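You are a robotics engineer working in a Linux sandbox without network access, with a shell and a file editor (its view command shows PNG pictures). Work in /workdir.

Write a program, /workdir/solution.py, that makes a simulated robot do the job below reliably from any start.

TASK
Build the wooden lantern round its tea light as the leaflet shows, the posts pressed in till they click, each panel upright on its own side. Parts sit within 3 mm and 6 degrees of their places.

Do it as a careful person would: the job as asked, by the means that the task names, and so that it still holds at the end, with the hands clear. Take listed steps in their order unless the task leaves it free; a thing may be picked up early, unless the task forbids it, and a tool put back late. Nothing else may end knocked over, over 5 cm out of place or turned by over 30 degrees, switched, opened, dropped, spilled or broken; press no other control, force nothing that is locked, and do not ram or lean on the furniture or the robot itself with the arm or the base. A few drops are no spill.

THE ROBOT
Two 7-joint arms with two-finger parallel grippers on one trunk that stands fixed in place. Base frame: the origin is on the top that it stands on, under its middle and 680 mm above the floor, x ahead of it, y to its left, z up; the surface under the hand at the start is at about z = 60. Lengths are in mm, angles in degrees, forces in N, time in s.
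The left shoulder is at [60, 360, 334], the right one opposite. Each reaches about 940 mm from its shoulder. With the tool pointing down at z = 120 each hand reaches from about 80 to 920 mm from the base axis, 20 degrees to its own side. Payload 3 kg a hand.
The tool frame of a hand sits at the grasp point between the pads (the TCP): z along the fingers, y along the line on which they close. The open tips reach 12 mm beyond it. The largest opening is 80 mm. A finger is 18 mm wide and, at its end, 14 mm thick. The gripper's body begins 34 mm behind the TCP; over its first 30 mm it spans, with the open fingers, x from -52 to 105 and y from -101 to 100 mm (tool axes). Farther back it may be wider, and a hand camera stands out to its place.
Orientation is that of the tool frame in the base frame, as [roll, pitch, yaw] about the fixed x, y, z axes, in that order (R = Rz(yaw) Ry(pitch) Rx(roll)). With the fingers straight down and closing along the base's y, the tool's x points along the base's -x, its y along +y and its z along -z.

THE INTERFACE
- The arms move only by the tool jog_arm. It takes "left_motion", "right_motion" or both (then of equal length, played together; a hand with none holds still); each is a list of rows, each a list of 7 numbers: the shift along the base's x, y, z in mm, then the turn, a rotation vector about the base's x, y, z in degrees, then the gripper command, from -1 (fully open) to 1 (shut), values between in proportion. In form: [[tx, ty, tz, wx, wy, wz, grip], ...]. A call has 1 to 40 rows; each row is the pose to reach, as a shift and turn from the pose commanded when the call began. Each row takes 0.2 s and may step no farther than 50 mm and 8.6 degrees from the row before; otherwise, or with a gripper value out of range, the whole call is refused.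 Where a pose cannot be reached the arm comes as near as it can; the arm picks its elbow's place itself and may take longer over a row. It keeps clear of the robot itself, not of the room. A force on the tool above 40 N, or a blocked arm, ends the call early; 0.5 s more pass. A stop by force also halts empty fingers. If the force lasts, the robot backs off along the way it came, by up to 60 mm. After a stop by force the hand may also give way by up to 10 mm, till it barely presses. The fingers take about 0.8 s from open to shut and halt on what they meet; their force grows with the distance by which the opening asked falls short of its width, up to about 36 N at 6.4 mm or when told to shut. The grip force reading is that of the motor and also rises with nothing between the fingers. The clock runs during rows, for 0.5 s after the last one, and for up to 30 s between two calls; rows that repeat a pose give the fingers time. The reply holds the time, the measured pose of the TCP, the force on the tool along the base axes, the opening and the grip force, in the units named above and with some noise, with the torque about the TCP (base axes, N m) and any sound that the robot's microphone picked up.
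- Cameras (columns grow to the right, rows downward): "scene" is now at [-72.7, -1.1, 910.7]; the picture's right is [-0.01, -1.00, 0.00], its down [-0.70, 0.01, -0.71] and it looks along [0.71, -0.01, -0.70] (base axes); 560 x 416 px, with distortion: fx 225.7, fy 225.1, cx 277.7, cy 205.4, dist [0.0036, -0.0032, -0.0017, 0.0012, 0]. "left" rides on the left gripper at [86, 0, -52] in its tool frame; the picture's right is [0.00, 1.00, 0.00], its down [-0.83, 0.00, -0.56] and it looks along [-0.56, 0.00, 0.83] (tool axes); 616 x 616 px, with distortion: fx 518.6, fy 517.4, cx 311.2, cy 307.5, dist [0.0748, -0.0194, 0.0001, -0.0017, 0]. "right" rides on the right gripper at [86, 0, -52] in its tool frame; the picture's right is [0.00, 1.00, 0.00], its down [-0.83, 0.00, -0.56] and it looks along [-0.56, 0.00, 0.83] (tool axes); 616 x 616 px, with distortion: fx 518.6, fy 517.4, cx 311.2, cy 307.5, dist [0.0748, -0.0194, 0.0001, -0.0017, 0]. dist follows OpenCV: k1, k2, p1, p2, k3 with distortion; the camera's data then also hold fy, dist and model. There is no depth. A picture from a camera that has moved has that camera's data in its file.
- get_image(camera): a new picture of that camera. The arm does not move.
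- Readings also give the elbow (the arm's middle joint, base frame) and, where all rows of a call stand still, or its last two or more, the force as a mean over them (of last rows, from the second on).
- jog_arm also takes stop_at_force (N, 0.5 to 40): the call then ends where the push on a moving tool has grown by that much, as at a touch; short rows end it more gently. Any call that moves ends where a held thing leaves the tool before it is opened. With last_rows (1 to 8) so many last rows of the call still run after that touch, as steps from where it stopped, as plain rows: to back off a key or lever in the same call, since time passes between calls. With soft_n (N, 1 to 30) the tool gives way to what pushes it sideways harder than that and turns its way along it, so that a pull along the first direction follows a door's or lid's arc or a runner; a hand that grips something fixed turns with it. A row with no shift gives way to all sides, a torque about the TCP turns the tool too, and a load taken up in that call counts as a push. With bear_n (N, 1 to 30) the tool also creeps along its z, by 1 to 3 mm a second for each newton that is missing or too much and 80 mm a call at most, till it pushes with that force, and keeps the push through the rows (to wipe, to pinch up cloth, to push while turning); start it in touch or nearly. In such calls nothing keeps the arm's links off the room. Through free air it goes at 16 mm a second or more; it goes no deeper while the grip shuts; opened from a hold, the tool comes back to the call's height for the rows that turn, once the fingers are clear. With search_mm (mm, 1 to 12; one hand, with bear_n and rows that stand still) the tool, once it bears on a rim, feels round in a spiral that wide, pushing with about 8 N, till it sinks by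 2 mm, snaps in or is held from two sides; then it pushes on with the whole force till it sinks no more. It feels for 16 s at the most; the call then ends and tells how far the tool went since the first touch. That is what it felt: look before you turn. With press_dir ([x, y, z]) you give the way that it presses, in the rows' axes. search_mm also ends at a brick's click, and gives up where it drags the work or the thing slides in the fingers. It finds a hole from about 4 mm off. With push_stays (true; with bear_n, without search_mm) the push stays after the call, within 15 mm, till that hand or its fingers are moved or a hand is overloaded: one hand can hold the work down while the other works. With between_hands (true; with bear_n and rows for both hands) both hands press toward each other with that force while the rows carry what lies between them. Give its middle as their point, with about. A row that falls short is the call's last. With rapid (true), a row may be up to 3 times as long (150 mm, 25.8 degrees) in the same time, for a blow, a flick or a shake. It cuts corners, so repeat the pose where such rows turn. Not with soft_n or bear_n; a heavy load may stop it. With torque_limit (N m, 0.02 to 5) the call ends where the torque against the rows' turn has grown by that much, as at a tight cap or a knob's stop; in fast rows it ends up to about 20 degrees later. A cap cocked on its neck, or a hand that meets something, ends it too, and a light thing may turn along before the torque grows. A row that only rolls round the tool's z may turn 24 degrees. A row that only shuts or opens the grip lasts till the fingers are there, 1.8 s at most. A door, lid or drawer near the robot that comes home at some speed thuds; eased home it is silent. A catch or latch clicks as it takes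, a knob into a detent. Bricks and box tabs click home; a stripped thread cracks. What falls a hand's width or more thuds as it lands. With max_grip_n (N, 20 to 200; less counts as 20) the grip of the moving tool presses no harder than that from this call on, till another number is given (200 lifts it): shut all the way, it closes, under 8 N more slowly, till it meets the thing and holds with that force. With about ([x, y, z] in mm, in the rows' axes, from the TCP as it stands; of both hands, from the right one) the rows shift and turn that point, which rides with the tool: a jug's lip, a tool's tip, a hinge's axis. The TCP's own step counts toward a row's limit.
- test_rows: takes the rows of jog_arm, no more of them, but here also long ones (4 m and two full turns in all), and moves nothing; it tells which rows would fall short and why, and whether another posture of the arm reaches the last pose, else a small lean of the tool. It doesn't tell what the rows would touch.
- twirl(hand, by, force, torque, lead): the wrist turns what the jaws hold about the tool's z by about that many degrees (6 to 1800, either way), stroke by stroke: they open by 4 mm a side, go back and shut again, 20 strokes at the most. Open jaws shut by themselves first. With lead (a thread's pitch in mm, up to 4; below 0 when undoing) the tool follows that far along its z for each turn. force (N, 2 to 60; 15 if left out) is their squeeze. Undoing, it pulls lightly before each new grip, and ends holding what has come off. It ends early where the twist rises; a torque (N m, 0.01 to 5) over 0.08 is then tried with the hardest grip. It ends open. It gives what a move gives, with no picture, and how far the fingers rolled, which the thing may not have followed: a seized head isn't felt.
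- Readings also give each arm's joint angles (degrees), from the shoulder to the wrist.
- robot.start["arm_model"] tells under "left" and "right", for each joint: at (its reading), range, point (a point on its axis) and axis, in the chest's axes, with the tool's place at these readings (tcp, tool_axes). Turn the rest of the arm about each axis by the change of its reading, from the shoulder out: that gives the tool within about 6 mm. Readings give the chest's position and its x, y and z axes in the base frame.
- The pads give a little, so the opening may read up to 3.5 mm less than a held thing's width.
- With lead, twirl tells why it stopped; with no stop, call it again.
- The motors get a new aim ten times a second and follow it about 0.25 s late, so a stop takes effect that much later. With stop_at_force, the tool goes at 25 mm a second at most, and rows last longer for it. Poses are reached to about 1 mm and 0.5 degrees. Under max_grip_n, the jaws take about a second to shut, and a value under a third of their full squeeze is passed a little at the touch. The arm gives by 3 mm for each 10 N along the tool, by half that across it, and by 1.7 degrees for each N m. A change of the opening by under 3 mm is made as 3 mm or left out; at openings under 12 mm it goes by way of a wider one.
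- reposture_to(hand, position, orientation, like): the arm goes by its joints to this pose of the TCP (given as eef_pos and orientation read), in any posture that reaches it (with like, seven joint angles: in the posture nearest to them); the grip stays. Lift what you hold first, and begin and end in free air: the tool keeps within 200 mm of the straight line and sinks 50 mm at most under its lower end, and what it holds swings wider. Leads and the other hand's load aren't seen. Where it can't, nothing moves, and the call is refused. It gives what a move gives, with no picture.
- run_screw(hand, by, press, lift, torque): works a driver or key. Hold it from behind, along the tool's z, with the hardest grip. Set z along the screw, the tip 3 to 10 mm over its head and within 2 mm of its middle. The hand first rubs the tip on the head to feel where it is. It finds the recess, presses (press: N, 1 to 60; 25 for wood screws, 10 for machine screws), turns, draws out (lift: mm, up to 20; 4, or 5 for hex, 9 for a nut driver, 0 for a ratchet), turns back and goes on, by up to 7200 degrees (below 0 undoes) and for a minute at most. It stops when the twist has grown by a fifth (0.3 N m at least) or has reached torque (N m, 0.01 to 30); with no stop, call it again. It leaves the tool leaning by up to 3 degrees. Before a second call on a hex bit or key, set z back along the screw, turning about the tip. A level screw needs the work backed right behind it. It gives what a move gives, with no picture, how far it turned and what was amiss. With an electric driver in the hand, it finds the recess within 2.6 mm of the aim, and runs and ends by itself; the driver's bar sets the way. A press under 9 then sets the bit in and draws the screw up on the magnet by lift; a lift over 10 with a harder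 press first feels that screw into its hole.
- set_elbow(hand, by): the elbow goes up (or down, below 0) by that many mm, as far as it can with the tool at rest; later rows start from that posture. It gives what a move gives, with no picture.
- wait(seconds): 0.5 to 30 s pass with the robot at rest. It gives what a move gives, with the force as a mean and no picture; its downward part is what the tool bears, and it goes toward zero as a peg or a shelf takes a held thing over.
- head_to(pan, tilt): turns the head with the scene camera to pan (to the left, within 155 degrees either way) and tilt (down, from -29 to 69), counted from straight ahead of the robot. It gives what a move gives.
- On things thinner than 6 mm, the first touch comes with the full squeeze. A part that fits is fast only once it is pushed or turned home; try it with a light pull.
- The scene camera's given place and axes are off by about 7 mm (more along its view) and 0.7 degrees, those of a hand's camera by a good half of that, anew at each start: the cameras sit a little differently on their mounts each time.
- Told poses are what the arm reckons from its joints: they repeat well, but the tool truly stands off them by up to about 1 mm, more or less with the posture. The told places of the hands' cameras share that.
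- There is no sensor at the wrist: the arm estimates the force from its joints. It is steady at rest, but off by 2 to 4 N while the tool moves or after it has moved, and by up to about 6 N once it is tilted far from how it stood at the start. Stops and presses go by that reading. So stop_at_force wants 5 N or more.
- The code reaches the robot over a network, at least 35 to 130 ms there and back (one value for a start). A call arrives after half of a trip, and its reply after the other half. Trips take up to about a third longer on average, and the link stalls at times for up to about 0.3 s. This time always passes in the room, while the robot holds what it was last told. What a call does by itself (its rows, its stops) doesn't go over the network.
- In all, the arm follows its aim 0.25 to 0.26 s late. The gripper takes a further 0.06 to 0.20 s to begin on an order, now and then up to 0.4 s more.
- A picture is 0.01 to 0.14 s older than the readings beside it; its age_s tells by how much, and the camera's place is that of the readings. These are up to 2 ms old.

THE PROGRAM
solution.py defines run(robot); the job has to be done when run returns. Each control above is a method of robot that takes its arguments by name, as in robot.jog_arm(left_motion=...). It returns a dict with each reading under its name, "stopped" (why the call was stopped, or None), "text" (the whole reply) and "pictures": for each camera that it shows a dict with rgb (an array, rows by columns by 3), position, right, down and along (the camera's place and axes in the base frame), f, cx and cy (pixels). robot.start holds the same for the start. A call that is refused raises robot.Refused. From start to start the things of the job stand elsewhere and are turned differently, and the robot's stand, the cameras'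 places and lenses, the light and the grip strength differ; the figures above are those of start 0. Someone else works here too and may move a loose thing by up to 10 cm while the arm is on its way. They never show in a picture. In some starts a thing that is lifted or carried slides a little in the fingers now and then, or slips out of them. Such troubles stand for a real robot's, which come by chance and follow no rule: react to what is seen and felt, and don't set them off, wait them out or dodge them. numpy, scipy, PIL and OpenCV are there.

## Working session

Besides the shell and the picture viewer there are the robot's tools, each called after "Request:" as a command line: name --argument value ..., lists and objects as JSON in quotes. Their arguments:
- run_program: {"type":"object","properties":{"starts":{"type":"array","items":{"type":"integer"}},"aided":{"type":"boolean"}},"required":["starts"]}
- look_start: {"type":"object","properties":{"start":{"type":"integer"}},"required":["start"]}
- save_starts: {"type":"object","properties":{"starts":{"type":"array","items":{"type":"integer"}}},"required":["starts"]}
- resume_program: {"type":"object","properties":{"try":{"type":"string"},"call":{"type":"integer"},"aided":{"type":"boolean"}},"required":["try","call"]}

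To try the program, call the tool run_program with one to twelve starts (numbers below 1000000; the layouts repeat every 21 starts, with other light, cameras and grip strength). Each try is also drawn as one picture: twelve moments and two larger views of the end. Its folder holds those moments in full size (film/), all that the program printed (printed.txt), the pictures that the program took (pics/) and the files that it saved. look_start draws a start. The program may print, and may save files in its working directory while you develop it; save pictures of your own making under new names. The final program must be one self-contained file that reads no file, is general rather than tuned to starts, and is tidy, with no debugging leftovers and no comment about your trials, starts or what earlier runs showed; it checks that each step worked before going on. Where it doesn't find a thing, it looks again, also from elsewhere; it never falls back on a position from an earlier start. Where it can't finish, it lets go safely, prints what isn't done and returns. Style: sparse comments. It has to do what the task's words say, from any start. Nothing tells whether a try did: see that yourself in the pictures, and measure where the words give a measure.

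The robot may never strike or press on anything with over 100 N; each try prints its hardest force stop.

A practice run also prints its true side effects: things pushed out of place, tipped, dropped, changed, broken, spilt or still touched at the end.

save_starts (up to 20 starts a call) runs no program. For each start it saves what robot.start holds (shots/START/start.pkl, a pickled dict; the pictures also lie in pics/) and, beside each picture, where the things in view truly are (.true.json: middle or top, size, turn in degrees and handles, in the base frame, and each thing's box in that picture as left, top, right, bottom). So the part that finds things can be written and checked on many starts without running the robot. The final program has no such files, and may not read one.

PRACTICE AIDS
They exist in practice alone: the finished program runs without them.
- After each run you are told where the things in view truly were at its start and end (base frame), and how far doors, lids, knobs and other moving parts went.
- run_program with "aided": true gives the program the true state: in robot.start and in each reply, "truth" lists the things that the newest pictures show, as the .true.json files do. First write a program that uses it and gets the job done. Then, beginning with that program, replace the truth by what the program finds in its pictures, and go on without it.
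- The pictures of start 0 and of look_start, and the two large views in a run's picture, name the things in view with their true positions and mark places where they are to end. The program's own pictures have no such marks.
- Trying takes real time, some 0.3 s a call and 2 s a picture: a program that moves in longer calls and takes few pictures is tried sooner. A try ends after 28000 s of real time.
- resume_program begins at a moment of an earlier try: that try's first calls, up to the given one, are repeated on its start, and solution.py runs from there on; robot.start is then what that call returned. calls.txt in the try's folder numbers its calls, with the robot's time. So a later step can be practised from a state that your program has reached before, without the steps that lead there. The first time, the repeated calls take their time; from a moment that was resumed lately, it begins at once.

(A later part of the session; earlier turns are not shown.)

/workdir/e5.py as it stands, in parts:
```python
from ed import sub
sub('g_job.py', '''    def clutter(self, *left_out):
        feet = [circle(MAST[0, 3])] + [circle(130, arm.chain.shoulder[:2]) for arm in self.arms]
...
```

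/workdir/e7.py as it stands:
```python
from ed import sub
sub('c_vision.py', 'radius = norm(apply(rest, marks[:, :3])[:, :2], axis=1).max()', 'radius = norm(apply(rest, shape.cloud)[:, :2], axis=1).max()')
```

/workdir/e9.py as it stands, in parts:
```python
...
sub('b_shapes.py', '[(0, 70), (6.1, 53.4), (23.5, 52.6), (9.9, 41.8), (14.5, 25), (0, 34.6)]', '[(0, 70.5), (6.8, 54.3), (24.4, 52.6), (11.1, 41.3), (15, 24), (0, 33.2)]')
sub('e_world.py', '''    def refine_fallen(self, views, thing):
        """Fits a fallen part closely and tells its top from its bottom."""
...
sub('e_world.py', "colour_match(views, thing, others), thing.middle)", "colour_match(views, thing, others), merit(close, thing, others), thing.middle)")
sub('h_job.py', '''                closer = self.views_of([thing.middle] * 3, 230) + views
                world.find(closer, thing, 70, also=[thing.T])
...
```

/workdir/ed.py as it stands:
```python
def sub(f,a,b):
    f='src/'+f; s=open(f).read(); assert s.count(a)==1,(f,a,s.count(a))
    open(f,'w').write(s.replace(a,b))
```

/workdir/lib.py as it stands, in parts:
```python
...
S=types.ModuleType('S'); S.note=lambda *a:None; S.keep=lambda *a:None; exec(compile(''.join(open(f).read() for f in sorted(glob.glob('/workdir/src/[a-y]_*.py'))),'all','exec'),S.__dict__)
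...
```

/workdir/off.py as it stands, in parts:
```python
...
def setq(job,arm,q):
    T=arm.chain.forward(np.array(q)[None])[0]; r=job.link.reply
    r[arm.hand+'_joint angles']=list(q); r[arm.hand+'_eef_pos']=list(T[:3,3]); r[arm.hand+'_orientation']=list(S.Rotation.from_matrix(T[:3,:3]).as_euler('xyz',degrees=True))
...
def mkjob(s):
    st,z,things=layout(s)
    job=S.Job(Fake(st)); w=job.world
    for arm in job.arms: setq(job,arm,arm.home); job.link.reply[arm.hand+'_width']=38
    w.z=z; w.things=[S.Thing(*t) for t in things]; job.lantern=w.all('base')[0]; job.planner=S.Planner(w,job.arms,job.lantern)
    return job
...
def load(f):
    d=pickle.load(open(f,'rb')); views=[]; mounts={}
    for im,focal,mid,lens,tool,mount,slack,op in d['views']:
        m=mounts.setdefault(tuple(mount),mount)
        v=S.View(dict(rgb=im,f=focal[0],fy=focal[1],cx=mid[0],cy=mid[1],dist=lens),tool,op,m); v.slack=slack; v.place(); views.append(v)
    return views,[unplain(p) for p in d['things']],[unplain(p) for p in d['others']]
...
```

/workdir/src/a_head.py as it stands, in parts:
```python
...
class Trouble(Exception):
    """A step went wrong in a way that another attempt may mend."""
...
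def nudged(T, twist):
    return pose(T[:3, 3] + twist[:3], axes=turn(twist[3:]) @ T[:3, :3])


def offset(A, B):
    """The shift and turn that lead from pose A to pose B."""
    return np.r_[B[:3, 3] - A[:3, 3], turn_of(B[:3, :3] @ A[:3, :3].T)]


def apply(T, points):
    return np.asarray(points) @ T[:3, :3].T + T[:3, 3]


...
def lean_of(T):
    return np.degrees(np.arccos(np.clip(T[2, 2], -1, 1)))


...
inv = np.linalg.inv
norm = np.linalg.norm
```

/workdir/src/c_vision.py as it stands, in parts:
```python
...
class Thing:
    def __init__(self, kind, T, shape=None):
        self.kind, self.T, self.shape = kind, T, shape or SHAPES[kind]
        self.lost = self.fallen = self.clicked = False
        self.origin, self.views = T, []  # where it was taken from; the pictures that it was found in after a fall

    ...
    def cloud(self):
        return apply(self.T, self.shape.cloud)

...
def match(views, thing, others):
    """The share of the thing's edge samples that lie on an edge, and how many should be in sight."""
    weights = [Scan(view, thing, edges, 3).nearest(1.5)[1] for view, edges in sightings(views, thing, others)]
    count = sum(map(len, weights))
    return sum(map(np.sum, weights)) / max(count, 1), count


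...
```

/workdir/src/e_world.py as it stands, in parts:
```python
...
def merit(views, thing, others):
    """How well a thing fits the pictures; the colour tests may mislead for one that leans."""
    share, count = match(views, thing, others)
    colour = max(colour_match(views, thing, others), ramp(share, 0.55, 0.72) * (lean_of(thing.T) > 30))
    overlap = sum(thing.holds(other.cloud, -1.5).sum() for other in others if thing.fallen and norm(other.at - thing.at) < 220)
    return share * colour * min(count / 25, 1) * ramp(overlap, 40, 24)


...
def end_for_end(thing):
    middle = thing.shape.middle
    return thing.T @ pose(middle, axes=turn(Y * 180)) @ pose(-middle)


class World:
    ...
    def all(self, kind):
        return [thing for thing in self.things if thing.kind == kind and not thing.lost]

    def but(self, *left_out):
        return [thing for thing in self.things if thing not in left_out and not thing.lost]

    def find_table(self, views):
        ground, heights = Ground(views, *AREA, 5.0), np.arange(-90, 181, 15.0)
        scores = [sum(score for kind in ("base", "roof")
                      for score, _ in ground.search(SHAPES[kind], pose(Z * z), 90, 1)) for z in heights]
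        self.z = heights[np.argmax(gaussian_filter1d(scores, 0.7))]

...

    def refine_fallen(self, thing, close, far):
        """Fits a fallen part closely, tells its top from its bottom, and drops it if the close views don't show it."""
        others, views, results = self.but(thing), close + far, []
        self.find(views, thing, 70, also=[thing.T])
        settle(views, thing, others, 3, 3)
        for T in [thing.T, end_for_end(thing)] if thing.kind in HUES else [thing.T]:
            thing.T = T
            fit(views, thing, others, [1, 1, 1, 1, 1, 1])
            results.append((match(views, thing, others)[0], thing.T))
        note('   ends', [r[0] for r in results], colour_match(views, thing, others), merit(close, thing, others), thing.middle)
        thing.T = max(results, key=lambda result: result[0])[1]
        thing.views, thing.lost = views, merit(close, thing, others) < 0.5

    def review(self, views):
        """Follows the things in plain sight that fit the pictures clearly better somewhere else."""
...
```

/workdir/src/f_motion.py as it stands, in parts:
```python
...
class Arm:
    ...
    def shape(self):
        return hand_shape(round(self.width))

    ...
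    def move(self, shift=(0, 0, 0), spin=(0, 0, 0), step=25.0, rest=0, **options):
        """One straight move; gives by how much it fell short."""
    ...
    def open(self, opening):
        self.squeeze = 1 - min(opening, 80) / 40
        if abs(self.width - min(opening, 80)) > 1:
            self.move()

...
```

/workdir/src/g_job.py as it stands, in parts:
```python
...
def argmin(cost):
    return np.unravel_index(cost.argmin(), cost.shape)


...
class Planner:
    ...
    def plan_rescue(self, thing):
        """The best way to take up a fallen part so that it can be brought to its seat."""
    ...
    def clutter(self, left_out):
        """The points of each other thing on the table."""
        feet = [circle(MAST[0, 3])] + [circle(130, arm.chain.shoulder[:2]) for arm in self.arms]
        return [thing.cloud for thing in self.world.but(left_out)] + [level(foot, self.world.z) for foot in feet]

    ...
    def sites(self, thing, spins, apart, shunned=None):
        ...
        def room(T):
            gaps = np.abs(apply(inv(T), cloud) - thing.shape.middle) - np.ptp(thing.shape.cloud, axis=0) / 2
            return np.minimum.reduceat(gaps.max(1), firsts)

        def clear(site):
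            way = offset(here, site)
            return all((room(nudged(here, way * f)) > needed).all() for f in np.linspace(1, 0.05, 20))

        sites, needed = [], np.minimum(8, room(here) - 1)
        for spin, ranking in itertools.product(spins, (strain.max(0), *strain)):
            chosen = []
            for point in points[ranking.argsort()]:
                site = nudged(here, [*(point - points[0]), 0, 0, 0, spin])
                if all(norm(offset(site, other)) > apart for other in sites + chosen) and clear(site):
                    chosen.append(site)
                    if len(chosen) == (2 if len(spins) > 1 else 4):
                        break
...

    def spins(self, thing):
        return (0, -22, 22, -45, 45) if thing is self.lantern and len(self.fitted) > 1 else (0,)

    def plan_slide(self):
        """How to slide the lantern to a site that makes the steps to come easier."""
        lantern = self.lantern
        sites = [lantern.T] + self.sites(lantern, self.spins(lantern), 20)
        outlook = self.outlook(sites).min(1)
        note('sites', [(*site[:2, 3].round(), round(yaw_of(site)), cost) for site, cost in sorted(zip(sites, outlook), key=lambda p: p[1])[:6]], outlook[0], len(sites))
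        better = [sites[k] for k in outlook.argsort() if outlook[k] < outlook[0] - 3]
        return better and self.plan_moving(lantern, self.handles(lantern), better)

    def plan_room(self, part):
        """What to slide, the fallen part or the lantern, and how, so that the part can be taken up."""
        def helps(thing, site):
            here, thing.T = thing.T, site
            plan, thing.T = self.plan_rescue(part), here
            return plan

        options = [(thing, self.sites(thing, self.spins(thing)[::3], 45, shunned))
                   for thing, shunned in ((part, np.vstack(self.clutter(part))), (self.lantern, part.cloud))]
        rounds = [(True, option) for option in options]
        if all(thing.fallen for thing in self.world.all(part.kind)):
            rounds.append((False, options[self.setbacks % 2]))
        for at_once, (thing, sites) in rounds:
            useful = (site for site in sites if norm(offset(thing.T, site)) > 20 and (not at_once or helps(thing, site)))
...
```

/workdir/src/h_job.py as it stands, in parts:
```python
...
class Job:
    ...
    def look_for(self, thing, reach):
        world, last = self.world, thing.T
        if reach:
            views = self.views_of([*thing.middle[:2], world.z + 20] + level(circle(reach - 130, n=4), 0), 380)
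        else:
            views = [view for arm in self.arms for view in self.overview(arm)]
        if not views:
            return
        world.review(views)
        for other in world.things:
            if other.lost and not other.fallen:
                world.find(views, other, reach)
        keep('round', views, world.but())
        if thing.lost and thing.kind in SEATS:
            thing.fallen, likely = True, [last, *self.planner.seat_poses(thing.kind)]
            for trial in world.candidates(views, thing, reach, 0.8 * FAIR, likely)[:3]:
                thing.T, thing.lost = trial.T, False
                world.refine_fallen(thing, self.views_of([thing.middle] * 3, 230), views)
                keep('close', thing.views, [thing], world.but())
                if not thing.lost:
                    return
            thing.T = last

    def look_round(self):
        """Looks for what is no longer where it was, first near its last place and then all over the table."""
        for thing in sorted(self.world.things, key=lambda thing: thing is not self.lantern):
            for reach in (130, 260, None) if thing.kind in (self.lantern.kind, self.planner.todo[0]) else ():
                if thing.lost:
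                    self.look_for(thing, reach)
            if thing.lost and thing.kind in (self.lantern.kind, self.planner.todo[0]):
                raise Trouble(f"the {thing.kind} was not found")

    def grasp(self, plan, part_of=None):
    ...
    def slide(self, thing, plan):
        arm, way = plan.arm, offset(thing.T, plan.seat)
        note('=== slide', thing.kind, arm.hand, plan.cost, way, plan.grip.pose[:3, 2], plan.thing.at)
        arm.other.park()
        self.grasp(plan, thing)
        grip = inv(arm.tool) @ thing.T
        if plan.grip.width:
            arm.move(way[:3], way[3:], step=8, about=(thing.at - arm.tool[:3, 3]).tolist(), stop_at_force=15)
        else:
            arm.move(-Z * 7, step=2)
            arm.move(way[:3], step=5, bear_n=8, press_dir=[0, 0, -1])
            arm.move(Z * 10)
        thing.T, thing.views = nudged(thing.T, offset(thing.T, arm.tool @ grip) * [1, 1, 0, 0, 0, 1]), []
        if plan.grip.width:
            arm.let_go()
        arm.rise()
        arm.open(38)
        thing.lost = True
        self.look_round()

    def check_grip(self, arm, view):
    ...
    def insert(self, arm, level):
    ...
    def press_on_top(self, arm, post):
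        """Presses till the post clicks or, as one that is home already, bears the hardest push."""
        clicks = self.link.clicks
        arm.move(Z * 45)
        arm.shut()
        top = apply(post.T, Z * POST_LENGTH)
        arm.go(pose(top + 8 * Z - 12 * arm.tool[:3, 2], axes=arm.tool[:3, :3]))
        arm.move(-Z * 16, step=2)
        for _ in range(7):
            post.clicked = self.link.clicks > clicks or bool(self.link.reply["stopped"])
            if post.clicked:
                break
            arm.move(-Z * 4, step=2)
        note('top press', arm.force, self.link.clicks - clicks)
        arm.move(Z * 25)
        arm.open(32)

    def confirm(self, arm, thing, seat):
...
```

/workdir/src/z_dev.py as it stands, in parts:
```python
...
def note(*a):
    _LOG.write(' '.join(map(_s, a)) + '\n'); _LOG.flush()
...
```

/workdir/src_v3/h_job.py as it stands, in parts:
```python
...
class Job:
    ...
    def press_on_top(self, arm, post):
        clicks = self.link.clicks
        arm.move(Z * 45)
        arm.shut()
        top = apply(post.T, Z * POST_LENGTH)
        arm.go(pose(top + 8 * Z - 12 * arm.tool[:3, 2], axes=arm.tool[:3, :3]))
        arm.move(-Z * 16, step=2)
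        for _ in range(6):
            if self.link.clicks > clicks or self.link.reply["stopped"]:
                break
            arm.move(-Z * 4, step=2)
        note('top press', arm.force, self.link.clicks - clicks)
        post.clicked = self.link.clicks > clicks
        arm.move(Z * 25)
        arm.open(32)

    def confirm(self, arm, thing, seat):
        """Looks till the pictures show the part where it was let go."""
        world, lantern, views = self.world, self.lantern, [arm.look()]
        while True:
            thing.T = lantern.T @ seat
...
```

```bash
cd /workdir && cat > e10.py <<'EOF'
from ed import sub
sub('c_vision.py', 'self.lost = self.fallen = self.clicked = False', 'self.lost = self.fallen = self.tumbled = self.clicked = False')
sub('e_world.py', '''    def refine_fallen(self, thing, close, far):
        """Fits a fallen part closely, tells its top from its bottom, and drops it if the close views don't show it."""
''', '''    def refine_fallen(self, thing, close, far, last):
        """Fits a fallen part closely and tells its ends apart; one that still stands has hardly turned over."""
''')
sub('e_world.py', 'results.append((match(views, thing, others)[0], thing.T))', 'results.append((match(views, thing, others)[0] + 0.08 * thing.T[2, 2] * last[2, 2], thing.T))')
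sub('e_world.py', '''merit(close, thing, others) < 0.5
''', '''merit(close, thing, others) < 0.5
        thing.tumbled |= not thing.lost and lean_of(thing.T) > 30
''')
sub('h_job.py', '230), views)', '230), views, last)')
sub('h_job.py', '''        """Presses till the post clicks or, as one that is home already, bears the hardest push."""
''', '''        """Presses till the post clicks; one that tumbled and stays silent under the hardest push stands on its head."""
''')
sub('h_job.py', '''            post.clicked = self.link.clicks > clicks or bool(self.link.reply["stopped"])
            if post.clicked:
                break
            arm.move(-Z * 4, step=2)
        note('top press', arm.force, self.link.clicks - clicks)
        arm.move(Z * 25)
        arm.open(32)
''', '''            if self.link.clicks > clicks or self.link.reply["stopped"]:
                break
            arm.move(-Z * 4, step=2)
        note('top press', arm.force, self.link.clicks - clicks)
        silent = self.link.clicks == clicks and bool(self.link.reply["stopped"])
        post.clicked = self.link.clicks > clicks or silent and not post.tumbled
        arm.move(Z * 25)
        arm.open(32)
        if silent and post.tumbled:
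            post.T = end_for_end(post)
            raise Trouble("the post did not click")
''')
sub('h_job.py', '''        thing.T, thing.views = nudged(thing.T, offset(thing.T, arm.tool @ grip) * [1, 1, 0, 0, 0, 1]), []
''', '''        self.world.put(thing, nudged(thing.T, offset(thing.T, arm.tool @ grip) * [1, 1, 0, 0, 0, 1]))
''')
sub('h_job.py', '''        arm.open(38)
        thing.lost = True
''', '''        arm.open(38)
        for other in self.world.things:
            other.lost |= other is thing or other.fallen
''')
sub('e_world.py', '''    def find_table(self, views):''', '''    def put(self, thing, T):
        """Moves a thing, and with it the fallen parts that lie on it."""
        for part in self.but(thing):
            over = np.abs(apply(inv(thing.T), part.middle)[:2]).max() < 58
            if part.fallen and not thing.fallen and over and part.cloud[:, 2].min() > self.z + 6:
                part.T = T @ inv(thing.T) @ part.T
        thing.T = T

    def find_table(self, views):''')
sub('g_job.py', '''            here, thing.T = thing.T, site
            plan, thing.T = self.plan_rescue(part), here
            return plan

        options = [(thing, self.sites(thing, self.spins(thing)[::3], 45, shunned))
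                   for thing, shunned in ((part, np.vstack(self.clutter(part))), (self.lantern, part.cloud))]
        rounds = [(True, option) for option in options]
        if all(thing.fallen for thing in self.world.all(part.kind)):
            rounds.append((False, options[self.setbacks % 2]))
''', '''            before = thing.T, part.T
            self.world.put(thing, site)
            plan = self.plan_rescue(part)
            thing.T, part.T = before
            return plan

        options = [(self.lantern, self.sites(self.lantern, (0, -45, 45, -90, 90), 60, part.cloud))]
        if part.kind != "roof" or not 35 < lean_of(part.T) < 90:  # drawn by its upper edge, it would topple onto its knob
            options.insert(0, (part, self.sites(part, (), 45, np.vstack(self.clutter(part)))))
        rounds = [(True, option) for option in options]
        if all(thing.fallen for thing in self.world.all(part.kind)):
            rounds.append((False, options[self.setbacks % len(options)]))
''')
sub('g_job.py', '''    def spins(self, thing):
        return (0, -22, 22, -45, 45) if thing is self.lantern and len(self.fitted) > 1 else (0,)

''', '')
sub('g_job.py', 'self.sites(lantern, self.spins(lantern), 20)', 'self.sites(lantern, (0, -22, 22, -45, 45), 20)')
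sub('g_job.py', '''        sites, needed = [], np''', '''        spins = spins if thing is self.lantern and len(self.fitted) > 1 else (0,)  # only a post gives a hold to turn it by
        sites, needed = [], np''')
sub('h_job.py', '''                raise Trouble(f"the {thing.kind} was not found")
''', '''                self.planner.setbacks += 4
                raise Trouble(f"the {thing.kind} was not found")
''')
EOF
python e10.py; ./build.sh; python - <<'EOF'
from off import *
# replay planning on the riding post of 018_start17
f=sorted(glob.glob('runs/018_start17/k*_close.pkl')); print([x[-14:-10] for x in f[:5]])
views,things,others=load(f[2]); job=mkjob(17); w=job.world; t=things[0]; t.fallen=True; w.things=[t]+others
job.lantern=P=None; job.lantern=w.all('lantern')[0]; job.planner=P=S.Planner(w,job.arms,job.lantern)
for b in job.lantern.shape.boxes:
    if abs(b[5]-49)<.1: P.fitted.append(('post',int(np.argmin(S.norm(S.CORNERS-b[:2],axis=1)))))
P.fitted.insert(0,('tea light',0)); print(P.fitted,t.middle,job.lantern.at); t0=time.time()
for a in job.arms: setq(job,a,a.home)
print(P.plan_rescue(t)); r=P.plan_room(t); print(r and (r[0].kind,r[1].cost,S.offset(r[0].T,r[1].seat)),time.time()-t0)
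EOF
```

```text
2183 solution.py
['k010', 'k029', 'k051', 'k058', 'k060']
[('tea light', 0), ('post', 3), ('post', 0)] [699.09 -14.58  80.31] [656.51  -0.21  60.14]
None
None 24.279635906219482
```

```bash
cd /workdir; ls; wc -l src/*.py solution.py; cat build.sh; cat src/z_dev.py
```

```text
__pycache__
build.sh
col.py
crop.py
dev.py
e1.py
e10.py
e2.py
e3.py
e4.py
e5.py
e6.py
e7.py
e8.py
e9.py
ed.py
exp1.py
kv.py
lg.sh
lib.py
m2.py
mont.py
o1.txt
o2.txt
off.py
pics
probe1.py
probe2.py
runs
shots
solution.py
src
src_v1
src_v2
src_v3
st.py
start0
sv.py
t1.py
t10.py
t11.py
t12.py
t13.py
t14.py
t15.py
t16.py
t17.py
t18.py
t19.py
t2.py
t3.py
t4.py
t5.py
t6.py
t7.py
t8.py
t9.py
tab.py
ts.py
v
    77 src/a_head.py
   268 src/b_shapes.py
   411 src/c_vision.py
    98 src/d_arm.py
   161 src/e_world.py
   288 src/f_motion.py
   360 src/g_job.py
   441 src/h_job.py
    79 src/z_dev.py
  2183 solution.py
  4366 total
#!/bin/bash
cd /workdir
if [ "$1" = final ]; then cat src/[a-y]_*.py > solution.py; else cat src/[a-z]_*.py > solution.py; fi
python -m py_compile solution.py && wc -l solution.py


# ---- development only
import pickle, traceback, time, re
np.set_printoptions(precision=2, suppress=True, linewidth=200)
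_LOG = open('log.txt', 'w'); _N = [0, 0]; _TRUTH = {}; _KEYS = set()
def _s(a):
    if isinstance(a, (float, np.floating)): return f'{a:.2f}'
    if isinstance(a, (list, tuple)): return '(' + ', '.join(map(_s, a)) + ')'
    return str(a)
def note(*a):
    _LOG.write(' '.join(map(_s, a)) + '\n'); _LOG.flush()
def keep(tag, views, things, others=None):
    _N[1] += 1
    def plain(t): return (t.kind, t.T.copy(), t.shape.__dict__.copy())
    d = dict(views=[(v.image.astype(np.uint8), v.focal, v.middle, v.lens, v.tool, v.mount.copy(), v.slack.copy(), v.opening) for v in views],
             things=[plain(t) for t in things], others=[plain(t) for t in (others or []) if t not in things])
    pickle.dump(d, open(f'k{_N[1]:03d}_{tag}.pkl', 'wb')); note('   kept', f'k{_N[1]:03d}_{tag}')
_vinit = View.__init__
def _vi(self, picture, tool, opening, mount):
    _vinit(self, picture, tool, opening, mount); self.opening = opening
View.__init__ = _vi
class _Spy:
    def __init__(self, robot): self.r = robot; self.start = robot.start; self.Refused = robot.Refused; _KEYS.update(robot.start)
    def inject(self, name, k):
        job = _JOB[0]; arm = job and job.carrier
        if not arm or name not in ('jog_arm', 'reposture_to') or arm.other.load: return None
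        h = arm.hand; kind = arm.load.kind
        if name == 'jog_arm' and (h + '_motion' not in k or 'bear_n' in k) or k.get('hand', h) != h: return None
        if _TRAVEL and (name == 'jog_arm' or job.planner.setbacks): return None
        if _RNG[0].random() >= _INJECT.get(kind, _INJECT.get('panel' if kind in PANELS else '', 0)) or _DROPS[kind] >= 1 + (kind == 'post'): return None
        _DROPS[kind] += 1
        if name == 'jog_arm':
            rows = k[h + '_motion']; rows = rows[:_RNG[0].integers(1, len(rows) + 1)]
            self.r.jog_arm(**{**k, h + '_motion': rows})
        else:
            q = arm.q + _RNG[0].uniform(0.1, 1) * (np.array(k['like']) - arm.q); T = arm.chain.forward(q[None])[0]
            self.r.reposture_to(hand=h, position=T[:3, 3].tolist(), orientation=Rotation.from_matrix(T[:3, :3]).as_euler('xyz', degrees=True).tolist(), like=q.tolist())
        g = max(-1, 1 - (arm.hold + 8) / 40)
        self.r.jog_arm(**{h + '_motion': [[0, 0, 0, 0, 0, 0, g]] * 2}); _N[0] += 2
        r = self.r.jog_arm(**{h + '_motion': [[0, 0, 0, 0, 0, 0, 1]] * 3})
        note('INJECTED', kind, apply(tool_reading(r, h) @ arm.grip, arm.load.shape.middle))
        return r
    def __getattr__(self, name):
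        def f(**k):
            _N[0] += 1
            try: r = self.inject(name, k) or getattr(self.r, name)(**k)
            except self.Refused as e:
                note(f'  #{_N[0]} {name} REFUSED', str(e)[:300]); raise
            if name not in ('get_image', 'wait', 'test_rows'):
                h = k.get('hand') or ('left' if 'left_motion' in k else 'right')
                what = np.array(k[h + '_motion'][-1]) if name == 'jog_arm' else np.array(k.get('position', [0]))
                extra = np.abs(np.array(k['like']) - r[h + '_joint angles']).max().round(1) if 'like' in k else ''
                note(f'  #{_N[0]} t{r["t"]:.1f} {name[:3]} {h[0]}', what, '->', np.array(r[h + '_eef_pos']), 'F', np.array(r[h + '_ft_force']), 'w', r[h + '_width'], r[h + '_finger_force'], extra, r['stopped'] or '')
            if set(r) - _KEYS: note('    KEYS', {k: r[k] for k in set(r) - _KEYS if k != 'pictures'}); _KEYS.update(r)
            for line in r['text'].split('\n'):
                if not re.match(r'(t|left_\w+|right_\w+|left_joint angles|right_joint angles|left_mean force|right_mean force|left joints allow.*|right joints allow.*|stops so far|chest position|chest axes|head pan, tilt|truth):', line) and name != 'get_image' and line.strip(): note('    TEXT', line[:400])
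            now = {}
            for t in r.get('truth') or []:
                now.setdefault(t['name'], []).append((*t['centre'], t['yaw'], t['tilt']))
            for n, L in now.items():
                for e in L:
                    if e not in _TRUTH.get(n, []) and 'type' not in n: note('      TRUE', n, *[int(x) for x in e])
                _TRUTH[n] = (L + _TRUTH.get(n, []))[:8] if len(L) > 1 or n in ('corner post', 'panel holder', 'leaflet') else L
            return r
        return f
_INJECT = {'post': 0.2, 'panel': 0.3, 'tea light': 0.7, 'roof': 0.5}; _TRAVEL = True
_JOB = [None]; _RNG = [None]; _DROPS = collections.Counter()
_jinit = Job.__init__
def _ji(self, robot):
    _jinit(self, robot); _JOB[0] = self; _RNG[0] = np.random.default_rng(int(robot.start['pictures']['left']['rgb'].sum()))
Job.__init__ = _ji
_run = run
def run(robot):
    t0 = time.process_time()
    try: _run(_Spy(robot))
    except Exception:
        note(traceback.format_exc()); print(traceback.format_exc()[-100:]); s = _Spy(robot); s.wait(seconds=2); [s.get_image(camera=c) for c in ('scene', 'left', 'right')]
    note('cpu', time.process_time() - t0)
```

```bash
cd /workdir; cat src/h_job.py
```

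```text
# ---------------------------------------------------------------- the job

class Job:
    def __init__(self, robot):
        self.link, self.world = Link(robot), World()
        self.arms = left, right = [Arm(self.link, hand, self.world) for hand in HANDS]
        left.other, right.other = right, left
        self.lantern = self.planner = self.seat = None

    @property
    def carrier(self):
        return next((arm for arm in self.arms if arm.load), None)

    def overview(self, arm):
        """Pictures of the arm's half of the table from high above."""
        views = []
        arm.other.park()
        for x, y, z, pitch in (250, 170, 560, 30), (470, 170, 580, 34), (560, 170, 530, 10), (400, 560, 680, 20):
            R = DOWN @ turn(Y * pitch)
            arm.travel(arm.posture(pose([x, arm.side * y, z] - R @ CAMERA[:3, 3], axes=R)))
            views.append(arm.look())
        return views

    def survey(self):
        world, views = self.world, []
        for arm in self.arms:
            arm.squeeze = -0.5
        self.link.call("jog_arm", **{arm.hand + "_motion": [[0, 0, (480 - arm.tool[2, 3]) * k / 10, 0, 0, 0, arm.squeeze]
                                                            for k in range(1, 11)] for arm in self.arms})
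        for arm in self.arms:
            views += self.overview(arm)
            align_on_fingers(views[-4:])
        world.find_table(views)
        for attempt in range(4):
            world.things = [Thing(kind, pose()) for kind in KIT]
            for thing in world.things:
                thing.lost = True
                world.find(views, thing)
            world.z += calibrate(views, world.but())
            note('table', world.z, [a.mount for a in self.arms])
            if attempt and world.complete():
                break
            found = [thing.at for thing in world.but() if thing.kind != "leaflet"] or [[500, 0, world.z]]
            for arm in self.arms[::-1]:
                for _ in range(2):
                    point = np.mean(found, 0) * [1, 0, 0] + [0, arm.side * (60 + 70 * attempt), world.z + 20]
                    views.append(arm.look_at(point, 400, [view for view in views if view.mount is arm.mount][3:]))
            world.z += calibrate(views, world.but())
        world.things = [thing for thing in world.things if not thing.lost or thing.kind in STEPS]
        note('\n'.join(f'{t.kind} {t.at} {yaw_of(t.T):.0f} {t.lost}' for t in world.things))
        keep('survey', views, world.things)
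        if not world.all("base"):
            raise Trouble("the base was not found")
        self.lantern = world.all("base")[0]
        self.planner = Planner(world, self.arms, self.lantern)

    def views_of(self, points, distance):
        """Pictures from several sides, by the hand that holds a part or else by the one that is better placed."""
        points, views = np.clip(points, [*AREA[0], -999], [880, AREA[1][1], 999]), []
        arm = self.carrier or min(self.arms, key=lambda arm: arm.viewpoint(points.mean(0), distance, ())[0])
        for point in points:
            if np.isfinite(arm.viewpoint(point, distance, views)[0]):
                views.append(arm.look_at(point, distance, views))
        return views

    def look_for(self, thing, reach):
        world, last = self.world, thing.T
        if reach:
            views = self.views_of([*thing.middle[:2], world.z + 20] + level(circle(reach - 130, n=4), 0), 380)
        else:
            views = [view for arm in self.arms for view in self.overview(arm)]
        if not views:
            return
        world.review(views)
        for other in world.things:
            if other.lost and not other.fallen:
                world.find(views, other, reach)
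        keep('round', views, world.but())
        if thing.lost and thing.kind in SEATS:
            thing.fallen, likely = True, [last, *self.planner.seat_poses(thing.kind)]
            for trial in world.candidates(views, thing, reach, 0.8 * FAIR, likely)[:3]:
                thing.T, thing.lost = trial.T, False
                world.refine_fallen(thing, self.views_of([thing.middle] * 3, 230), views, last)
                keep('close', thing.views, [thing], world.but())
                if not thing.lost:
                    return
            thing.T = last

    def look_round(self):
        """Looks for what is no longer where it was, first near its last place and then all over the table."""
        for thing in sorted(self.world.things, key=lambda thing: thing is not self.lantern):
            for reach in (130, 260, None) if thing.kind in (self.lantern.kind, self.planner.todo[0]) else ():
                if thing.lost:
                    self.look_for(thing, reach)
            if thing.lost and thing.kind in (self.lantern.kind, self.planner.todo[0]):
                self.planner.setbacks += 4
                raise Trouble(f"the {thing.kind} was not found")

    def grasp(self, plan, part_of=None):
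        arm, thing, grip, target = plan.arm, plan.thing, plan.grip, part_of or plan.thing
        within, views = inv(target.T) @ thing.T, list(target.views)
        arm.open(grip.opening)
        arm.travel(plan.q)
        for back, shift in (STANDOFF, 6), (60, 2), (28, 1.5):
            arm.go(target.T @ within @ grip.pose @ pose(-Z * back))
            views.append(arm.look())
            keep('pick', views[-1:], [target], self.world.things)
            self.world.track(views, target, shift)
        thing.T = target.T @ within
        arm.go(thing.T @ grip.pose @ pose(-Z * 4))
        arm.go(thing.T @ grip.pose, 0.6, 1.5)
        arm.shut()
        if abs(arm.width - grip.width) > 2.5:
            target.lost = target is not arm.other.load
            raise Trouble(f"the {thing.kind} is not between the fingers")

    def take(self, plan):
        """Grips a part; the jaws centre it and square it up."""
        arm, thing, nominal = plan.arm, plan.thing, inv(plan.grip.pose)
        self.grasp(plan)
        error = offset(nominal, inv(arm.tool) @ thing.T) * [1, 0, 1, 0, 1, 0]
        arm.load, arm.grip, arm.hold = thing, nudged(nominal, error), arm.width
        self.seat, thing.views = plan.seat, []

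    def pick(self, plan):
        note('=== plan', plan.thing.kind, plan.cost, plan.arm.hand, plan.seat, plan.q, plan.grip.pose[:3, 3], plan.grip.pose[:3, 2], plan.grip.width, 'RESCUE' * plan.thing.fallen)
        plan.arm.other.park()
        self.take(plan)
        if not plan.thing.fallen:
            plan.thing.origin = plan.thing.T
        plan.arm.move(Z * 50, step=12)
        plan.arm.rise()

    def hand_over(self, giver):
        thing, (offer, plan) = giver.load, self.planner.plan_hand_over(giver)
        note('=== hand over', plan.cost, plan.arm.hand, plan.grip.pose[:3, 3], plan.grip.pose[:3, 2], plan.q, offer)
        giver.other.park()
        giver.travel(offer)
        self.check_grip(giver, giver.look())
        hand = Thing("hand", giver.tool, giver.shape)
        self.world.things.append(hand)
        thing.fallen = True
        try:
            self.take(plan)
        finally:
            self.world.things.remove(hand)
            thing.lost &= not self.carrier
        giver.let_go()
        giver.withdraw(70)
        giver.park()

    def slide(self, thing, plan):
        arm, way = plan.arm, offset(thing.T, plan.seat)
        note('=== slide', thing.kind, arm.hand, plan.cost, way, plan.grip.pose[:3, 2], plan.thing.at)
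        arm.other.park()
        self.grasp(plan, thing)
        grip = inv(arm.tool) @ thing.T
        if plan.grip.width:
            arm.move(way[:3], way[3:], step=8, about=(thing.at - arm.tool[:3, 3]).tolist(), stop_at_force=15)
        else:
            arm.move(-Z * 7, step=2)
            arm.move(way[:3], step=5, bear_n=8, press_dir=[0, 0, -1])
            arm.move(Z * 10)
        self.world.put(thing, nudged(thing.T, offset(thing.T, arm.tool @ grip) * [1, 1, 0, 0, 0, 1]))
        if plan.grip.width:
            arm.let_go()
        arm.rise()
        arm.open(38)
        for other in self.world.things:
            other.lost |= other is thing or other.fallen
        self.look_round()

    def check_grip(self, arm, view):
        """Finds how the part sits in the fingers, and whether it has slid."""
        load, axes = arm.load, arm.tool[:3, :3]
        others, slid = self.world.but(load), Thing(load.kind, load.T)
        firm = [0.4, 0.2, 0.3, 0.15, 0.2, 3 if load.kind == "roof" else 0.15]
        if load.kind == "roof":
            snap([view], load, others, flat_twists(1.5, 5))
        fit([view], load, others, firm, axes, (6, 4, 3, 2, 1.5, 1.2), slid.T)
        for scale in 1, 0.35:
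            x, z, pitch = (lattice(*[np.linspace(-scale, scale, 15)] * 3) * [7, 10, 12]).T[..., None]
            spin = pitch * axes[:, 1]
            shift = x * axes[:, 0] + z * axes[:, 2] + np.cross(np.radians(spin), slid.at - arm.tool[:3, 3])
            snap([view], slid, others, np.c_[shift, spin])
        fit([view], slid, others, [1.5, 0.2, 1.5, 0.15, 1.5, firm[5]], axes)
        note('load', offset(arm.grip, inv(arm.tool) @ load.T), match([view], load, others), 'or', offset(arm.grip, inv(arm.tool) @ slid.T), match([view], slid, others))
        if match([view], slid, others)[0] > max(match([view], load, others)[0] + 0.12, 0.5):
            load.T = slid.T
        arm.grip = inv(arm.tool) @ load.T

    def choose_seat(self, arm):
        """The seat, the part's turning in it and the posture above it, or nothing if none suits the grip."""
        kind, held = arm.load.kind, held_by(arm)
        indices = self.planner.next_seats() if self.seat is None else [self.seat]
        if slant(held.pose) > 64:
            return None
        cost, q = self.planner.place_costs(arm, kind, [self.lantern.T @ SEATS[kind][k] for k in indices], [held])
        cost = self.planner.varied(cost + np.abs(q - arm.q).max(3) / 400)
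        _, s, t = argmin(cost)
        return (SEATS[kind][indices[s]] @ turnings(kind)[t], q[0, s, t]) if np.isfinite(cost.min()) else None

    def place(self, arm, seat, q):
        thing, lantern, entry = arm.load, self.lantern, HANDLING[arm.load.kind].entry
        arm.travel(q)
        for height, shift in (hover_height(thing.kind), 6), (entry + 16, 2), (entry + 3, 1), (entry + 3, 0):
            arm.go(shifted(lantern.T @ seat @ inv(arm.grip), Z * height), 0.45 if shift < 2 else 1.5)
            if shift:
                view = arm.look()
                keep('place', [view], [lantern, thing], self.world.things)
                self.world.track([view], lantern, shift)
                self.check_grip(arm, view)
        self.fit_in(arm, seat)

    def fit_in(self, arm, seat):
        thing, lantern, clicks = arm.load, self.lantern, self.link.clicks
        note('before', offset(thing.T, lantern.T @ seat))
        try:
            self.insert(arm, (lantern.T @ seat)[2, 3])
        finally:
            thing.clicked = self.link.clicks > clicks
        arm.let_go()
        thing.T, thing.fallen = lantern.T @ seat, True
        if thing.kind == "post" and not thing.clicked:
            self.press_on_top(arm, thing)
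        arm.move(Z * 60)
        self.confirm(arm, thing, seat)

    def insert(self, arm, level):
        thing, entry, lag, clicks = arm.load, HANDLING[arm.load.kind].entry, 0, self.link.clicks

        def height():
            return thing.at[2] - level

        for _ in range(4):
            lag -= arm.move(-2 * Z)[2]
            if lag > 2:
                break
        note('entry', lag, height(), arm.force)
        if lag > 2 and height() > 2:
            arm.move(rest=2, bear_n=10, search_mm=4, press_dir=[0, 0, -1])
            note('searched', height(), arm.force)
            if height() > entry - 2:
                raise Trouble(f"the {thing.kind} did not enter")
        if height() > 8:
            arm.move(-Z * (height() - 3), step=5, stop_at_force=12)
        arm.move(-Z * min(height() + 1.5, 8), step=1.5)
        while thing.kind == "post" and self.link.clicks == clicks and arm.force[2] < 34 and height() > -4:
            arm.move(-3 * Z, step=1.5)
            note('push', height(), arm.force)
            if self.link.reply["stopped"]:
                break
        depth = height()
        note('seated', depth, arm.force, self.link.clicks - clicks)
        if arm.force[2] > 3.5:
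            arm.move(Z * (arm.force[2] - 1) / 2.5)
        if depth > (4 if thing.kind == "post" else 2) and self.link.clicks == clicks:
            raise Trouble(f"the {thing.kind} did not go all the way down")

    def press_on_top(self, arm, post):
        """Presses till the post clicks; one that tumbled and stays silent under the hardest push stands on its head."""
        clicks = self.link.clicks
        arm.move(Z * 45)
        arm.shut()
        top = apply(post.T, Z * POST_LENGTH)
        arm.go(pose(top + 8 * Z - 12 * arm.tool[:3, 2], axes=arm.tool[:3, :3]))
        arm.move(-Z * 16, step=2)
        for _ in range(7):
            if self.link.clicks > clicks or self.link.reply["stopped"]:
                break
            arm.move(-Z * 4, step=2)
        note('top press', arm.force, self.link.clicks - clicks)
        silent = self.link.clicks == clicks and bool(self.link.reply["stopped"])
        post.clicked = self.link.clicks > clicks or silent and not post.tumbled
        arm.move(Z * 25)
        arm.open(32)
        if silent and post.tumbled:
            post.T = end_for_end(post)
            raise Trouble("the post did not click")

    def confirm(self, arm, thing, seat):
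        """Looks till the pictures show the part where it was let go."""
        world, lantern, views = self.world, self.lantern, [arm.look()]
        while True:
            thing.T = lantern.T @ seat
            settle(views, lantern, world.but(lantern), 4, 4)
            thing.T = lantern.T @ seat
            fit(views, thing, world.but(), [1, 1, 0.3, 0.3, 0.3, 0.5])
            share, count = match(views, thing, world.but())
            note('confirm', thing.kind, share, count, offset(lantern.T @ seat, thing.T), match(views, lantern, world.but(lantern)))
            keep('after', views[-1:], [lantern, thing], [])
            if share > GOOD and count > 15 or len(views) > 2:
                break
            views.append(arm.look_at(thing.middle, 260, views))
        thing.lost = share < 0.45
        if thing.lost or not self.count_in(thing):
            thing.lost = True
            raise Trouble(f"the {thing.kind} does not show in its seat")

    def seat_of(self, thing, slack=1.0):
        """Which of the open seats a part sits in."""
        for index in self.planner.open_seats(thing.kind):
            T = inv(self.lantern.T @ SEATS[thing.kind][index]) @ thing.T
            errors = norm(T[:2, 3]), T[2, 3], lean_of(T), wrap(yaw_of(T), thing.shape.period or 1)
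            if (np.abs(errors) < slack * np.array([2.8, 2, 3, 4])).all():
                return index
        return None

    def count_in(self, thing):
        """Makes the part one with the lantern if it is home."""
        kind, lantern, index = thing.kind, self.lantern, self.seat_of(thing)
        if index is None or kind == "post" and not thing.clicked:
            return False
        self.world.things.remove(thing)
        lantern.kind, lantern.shape = "lantern", lantern.shape.joined(thing.shape, SEATS[kind][index], kind != "tea light")
        self.planner.fitted.append((kind, index))
        return True

    def put_back(self, arm):
        """Sets the part down where it came from, or else on a free piece of the table."""
        thing, lying = arm.load, pose(axes=DOWN) @ arm.grip
        lying = shifted(lying, -Z * apply(lying, thing.shape.cloud)[:, 2].min() - apply(lying, thing.shape.middle) * [1, 1, 0])
        spots = [thing.origin] + [pose(spot, yaw) @ lying for spot in self.planner.free_spots(thing) for yaw in range(0, 360, 60)]
        cost, q = self.planner.place_costs(arm, thing.kind, spots, [held_by(arm)])
        cost[:, 1:] += 20
        _, s, t = argmin(cost)
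        if np.isfinite(cost.min()):
            arm.travel(q[0, s, t])
            arm.go(shifted(spots[s] @ turnings(thing.kind)[t] @ inv(arm.grip), Z * 25))
        for _ in range(3):
            arm.move(-Z * min(thing.cloud[:, 2].min() - self.world.z, 160), step=4, stop_at_force=6)
            if self.link.reply["stopped"]:
                break
        arm.let_go()
        thing.lost, thing.fallen = True, s > 0 or not np.isfinite(cost.min())
        arm.rise()

    def press_home(self, post, index):
        """Finishes a post that stands in a socket; pulling it could lift the base."""
        plan = self.planner.plan_moving(post, [post], [post.T])
        if not plan:
            raise Trouble("the post in its socket cannot be reached")
        plan.arm.other.park()
        self.take(plan)
        seat = SEATS["post"][index]
        self.fit_in(plan.arm, seat @ pose(yaw=90 * round(yaw_of(inv(self.lantern.T) @ post.T) / 90)))

    def recover(self, thing):
        """Does the next thing that a fallen part needs; gives False if there is no way."""
        index = self.seat_of(thing, 2.5)
        if self.count_in(thing):
            pass
        elif thing.kind == "post" and index is not None:
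            self.press_home(thing, index)
        elif plan := self.planner.plan_rescue(thing):
            self.pick(plan)
        elif way := self.planner.plan_room(thing):
            self.slide(*way)
        else:
            return False
        return True

    def fetch(self):
        planner, kind = self.planner, self.planner.todo[0]
        if any(self.recover(thing) for thing in self.world.all(kind) if thing.fallen):
            return
        plan = planner.plan_fetch()
        new_stage = not planner.setbacks and len(planner.fitted) in (1, 5)
        if (not plan or plan.cost > 8 + planner.setbacks or new_stage and self.awkward()) and (slide := planner.plan_slide()):
            self.slide(self.lantern, slide)
            plan = planner.plan_fetch()
        plan = plan or cheapest(map(planner.plan_rescue, self.world.all(kind)))
        if not plan:
            raise Trouble(f"neither arm can fit the {kind}")
        self.pick(plan)

    def deliver(self):
        for _ in range(3):
            if way := self.choose_seat(self.carrier):
                return self.place(self.carrier, *way)
            try:
                self.hand_over(self.carrier)
            except Impossible:
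                break
        self.put_back(self.carrier)
        raise Trouble("the part cannot be brought to its seat as it is held")

    def awkward(self):
        outlook = self.planner.outlook([self.lantern.T]).min()
        note('outlook', outlook)
        return outlook > 2 * len(self.planner.todo)

    def back_off(self):
        for thing in self.world.things:
            thing.lost |= thing.fallen and not self.carrier
        for arm in sorted(self.arms, key=lambda arm: bool(arm.load)):
            if not arm.load and arm.squeeze > 0.9:
                arm.let_go()
            if not arm.load and arm.surroundings().from_boxes(arm.tool[None], arm.boxes()).min() < 30:
                arm.withdraw()
            arm.rise()

    def build(self):
        self.survey()
        planner, shaken = self.planner, False
        while planner.todo and planner.setbacks < 14:
            todo = planner.todo
            try:
                if shaken:
                    self.back_off()
                shaken = False
                self.look_round()
                if not self.carrier:
                    self.fetch()
                if self.carrier:
                    self.deliver()
            except Trouble as trouble:
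                shaken = True
                note('!!! TROUBLE', trouble)
                print(f"Trying again: {trouble}.")
            planner.setbacks = planner.setbacks + 1 if planner.todo == todo else 0

    def finish(self):
        for tidy in self.back_off, lambda: self.carrier and self.put_back(self.carrier), *(arm.park for arm in self.arms):
            try:
                tidy()
            except Trouble as trouble:
                print(f"While clearing away: {trouble}.")
        todo = self.planner.todo if self.planner else STEPS
        print("Not done: " + ", ".join(todo) + "." if todo else "The lantern is built.")


def run(robot):
    job = Job(robot)
    try:
        job.build()
    except Trouble as trouble:
        print(f"Stopped: {trouble}.")
    job.finish()
```

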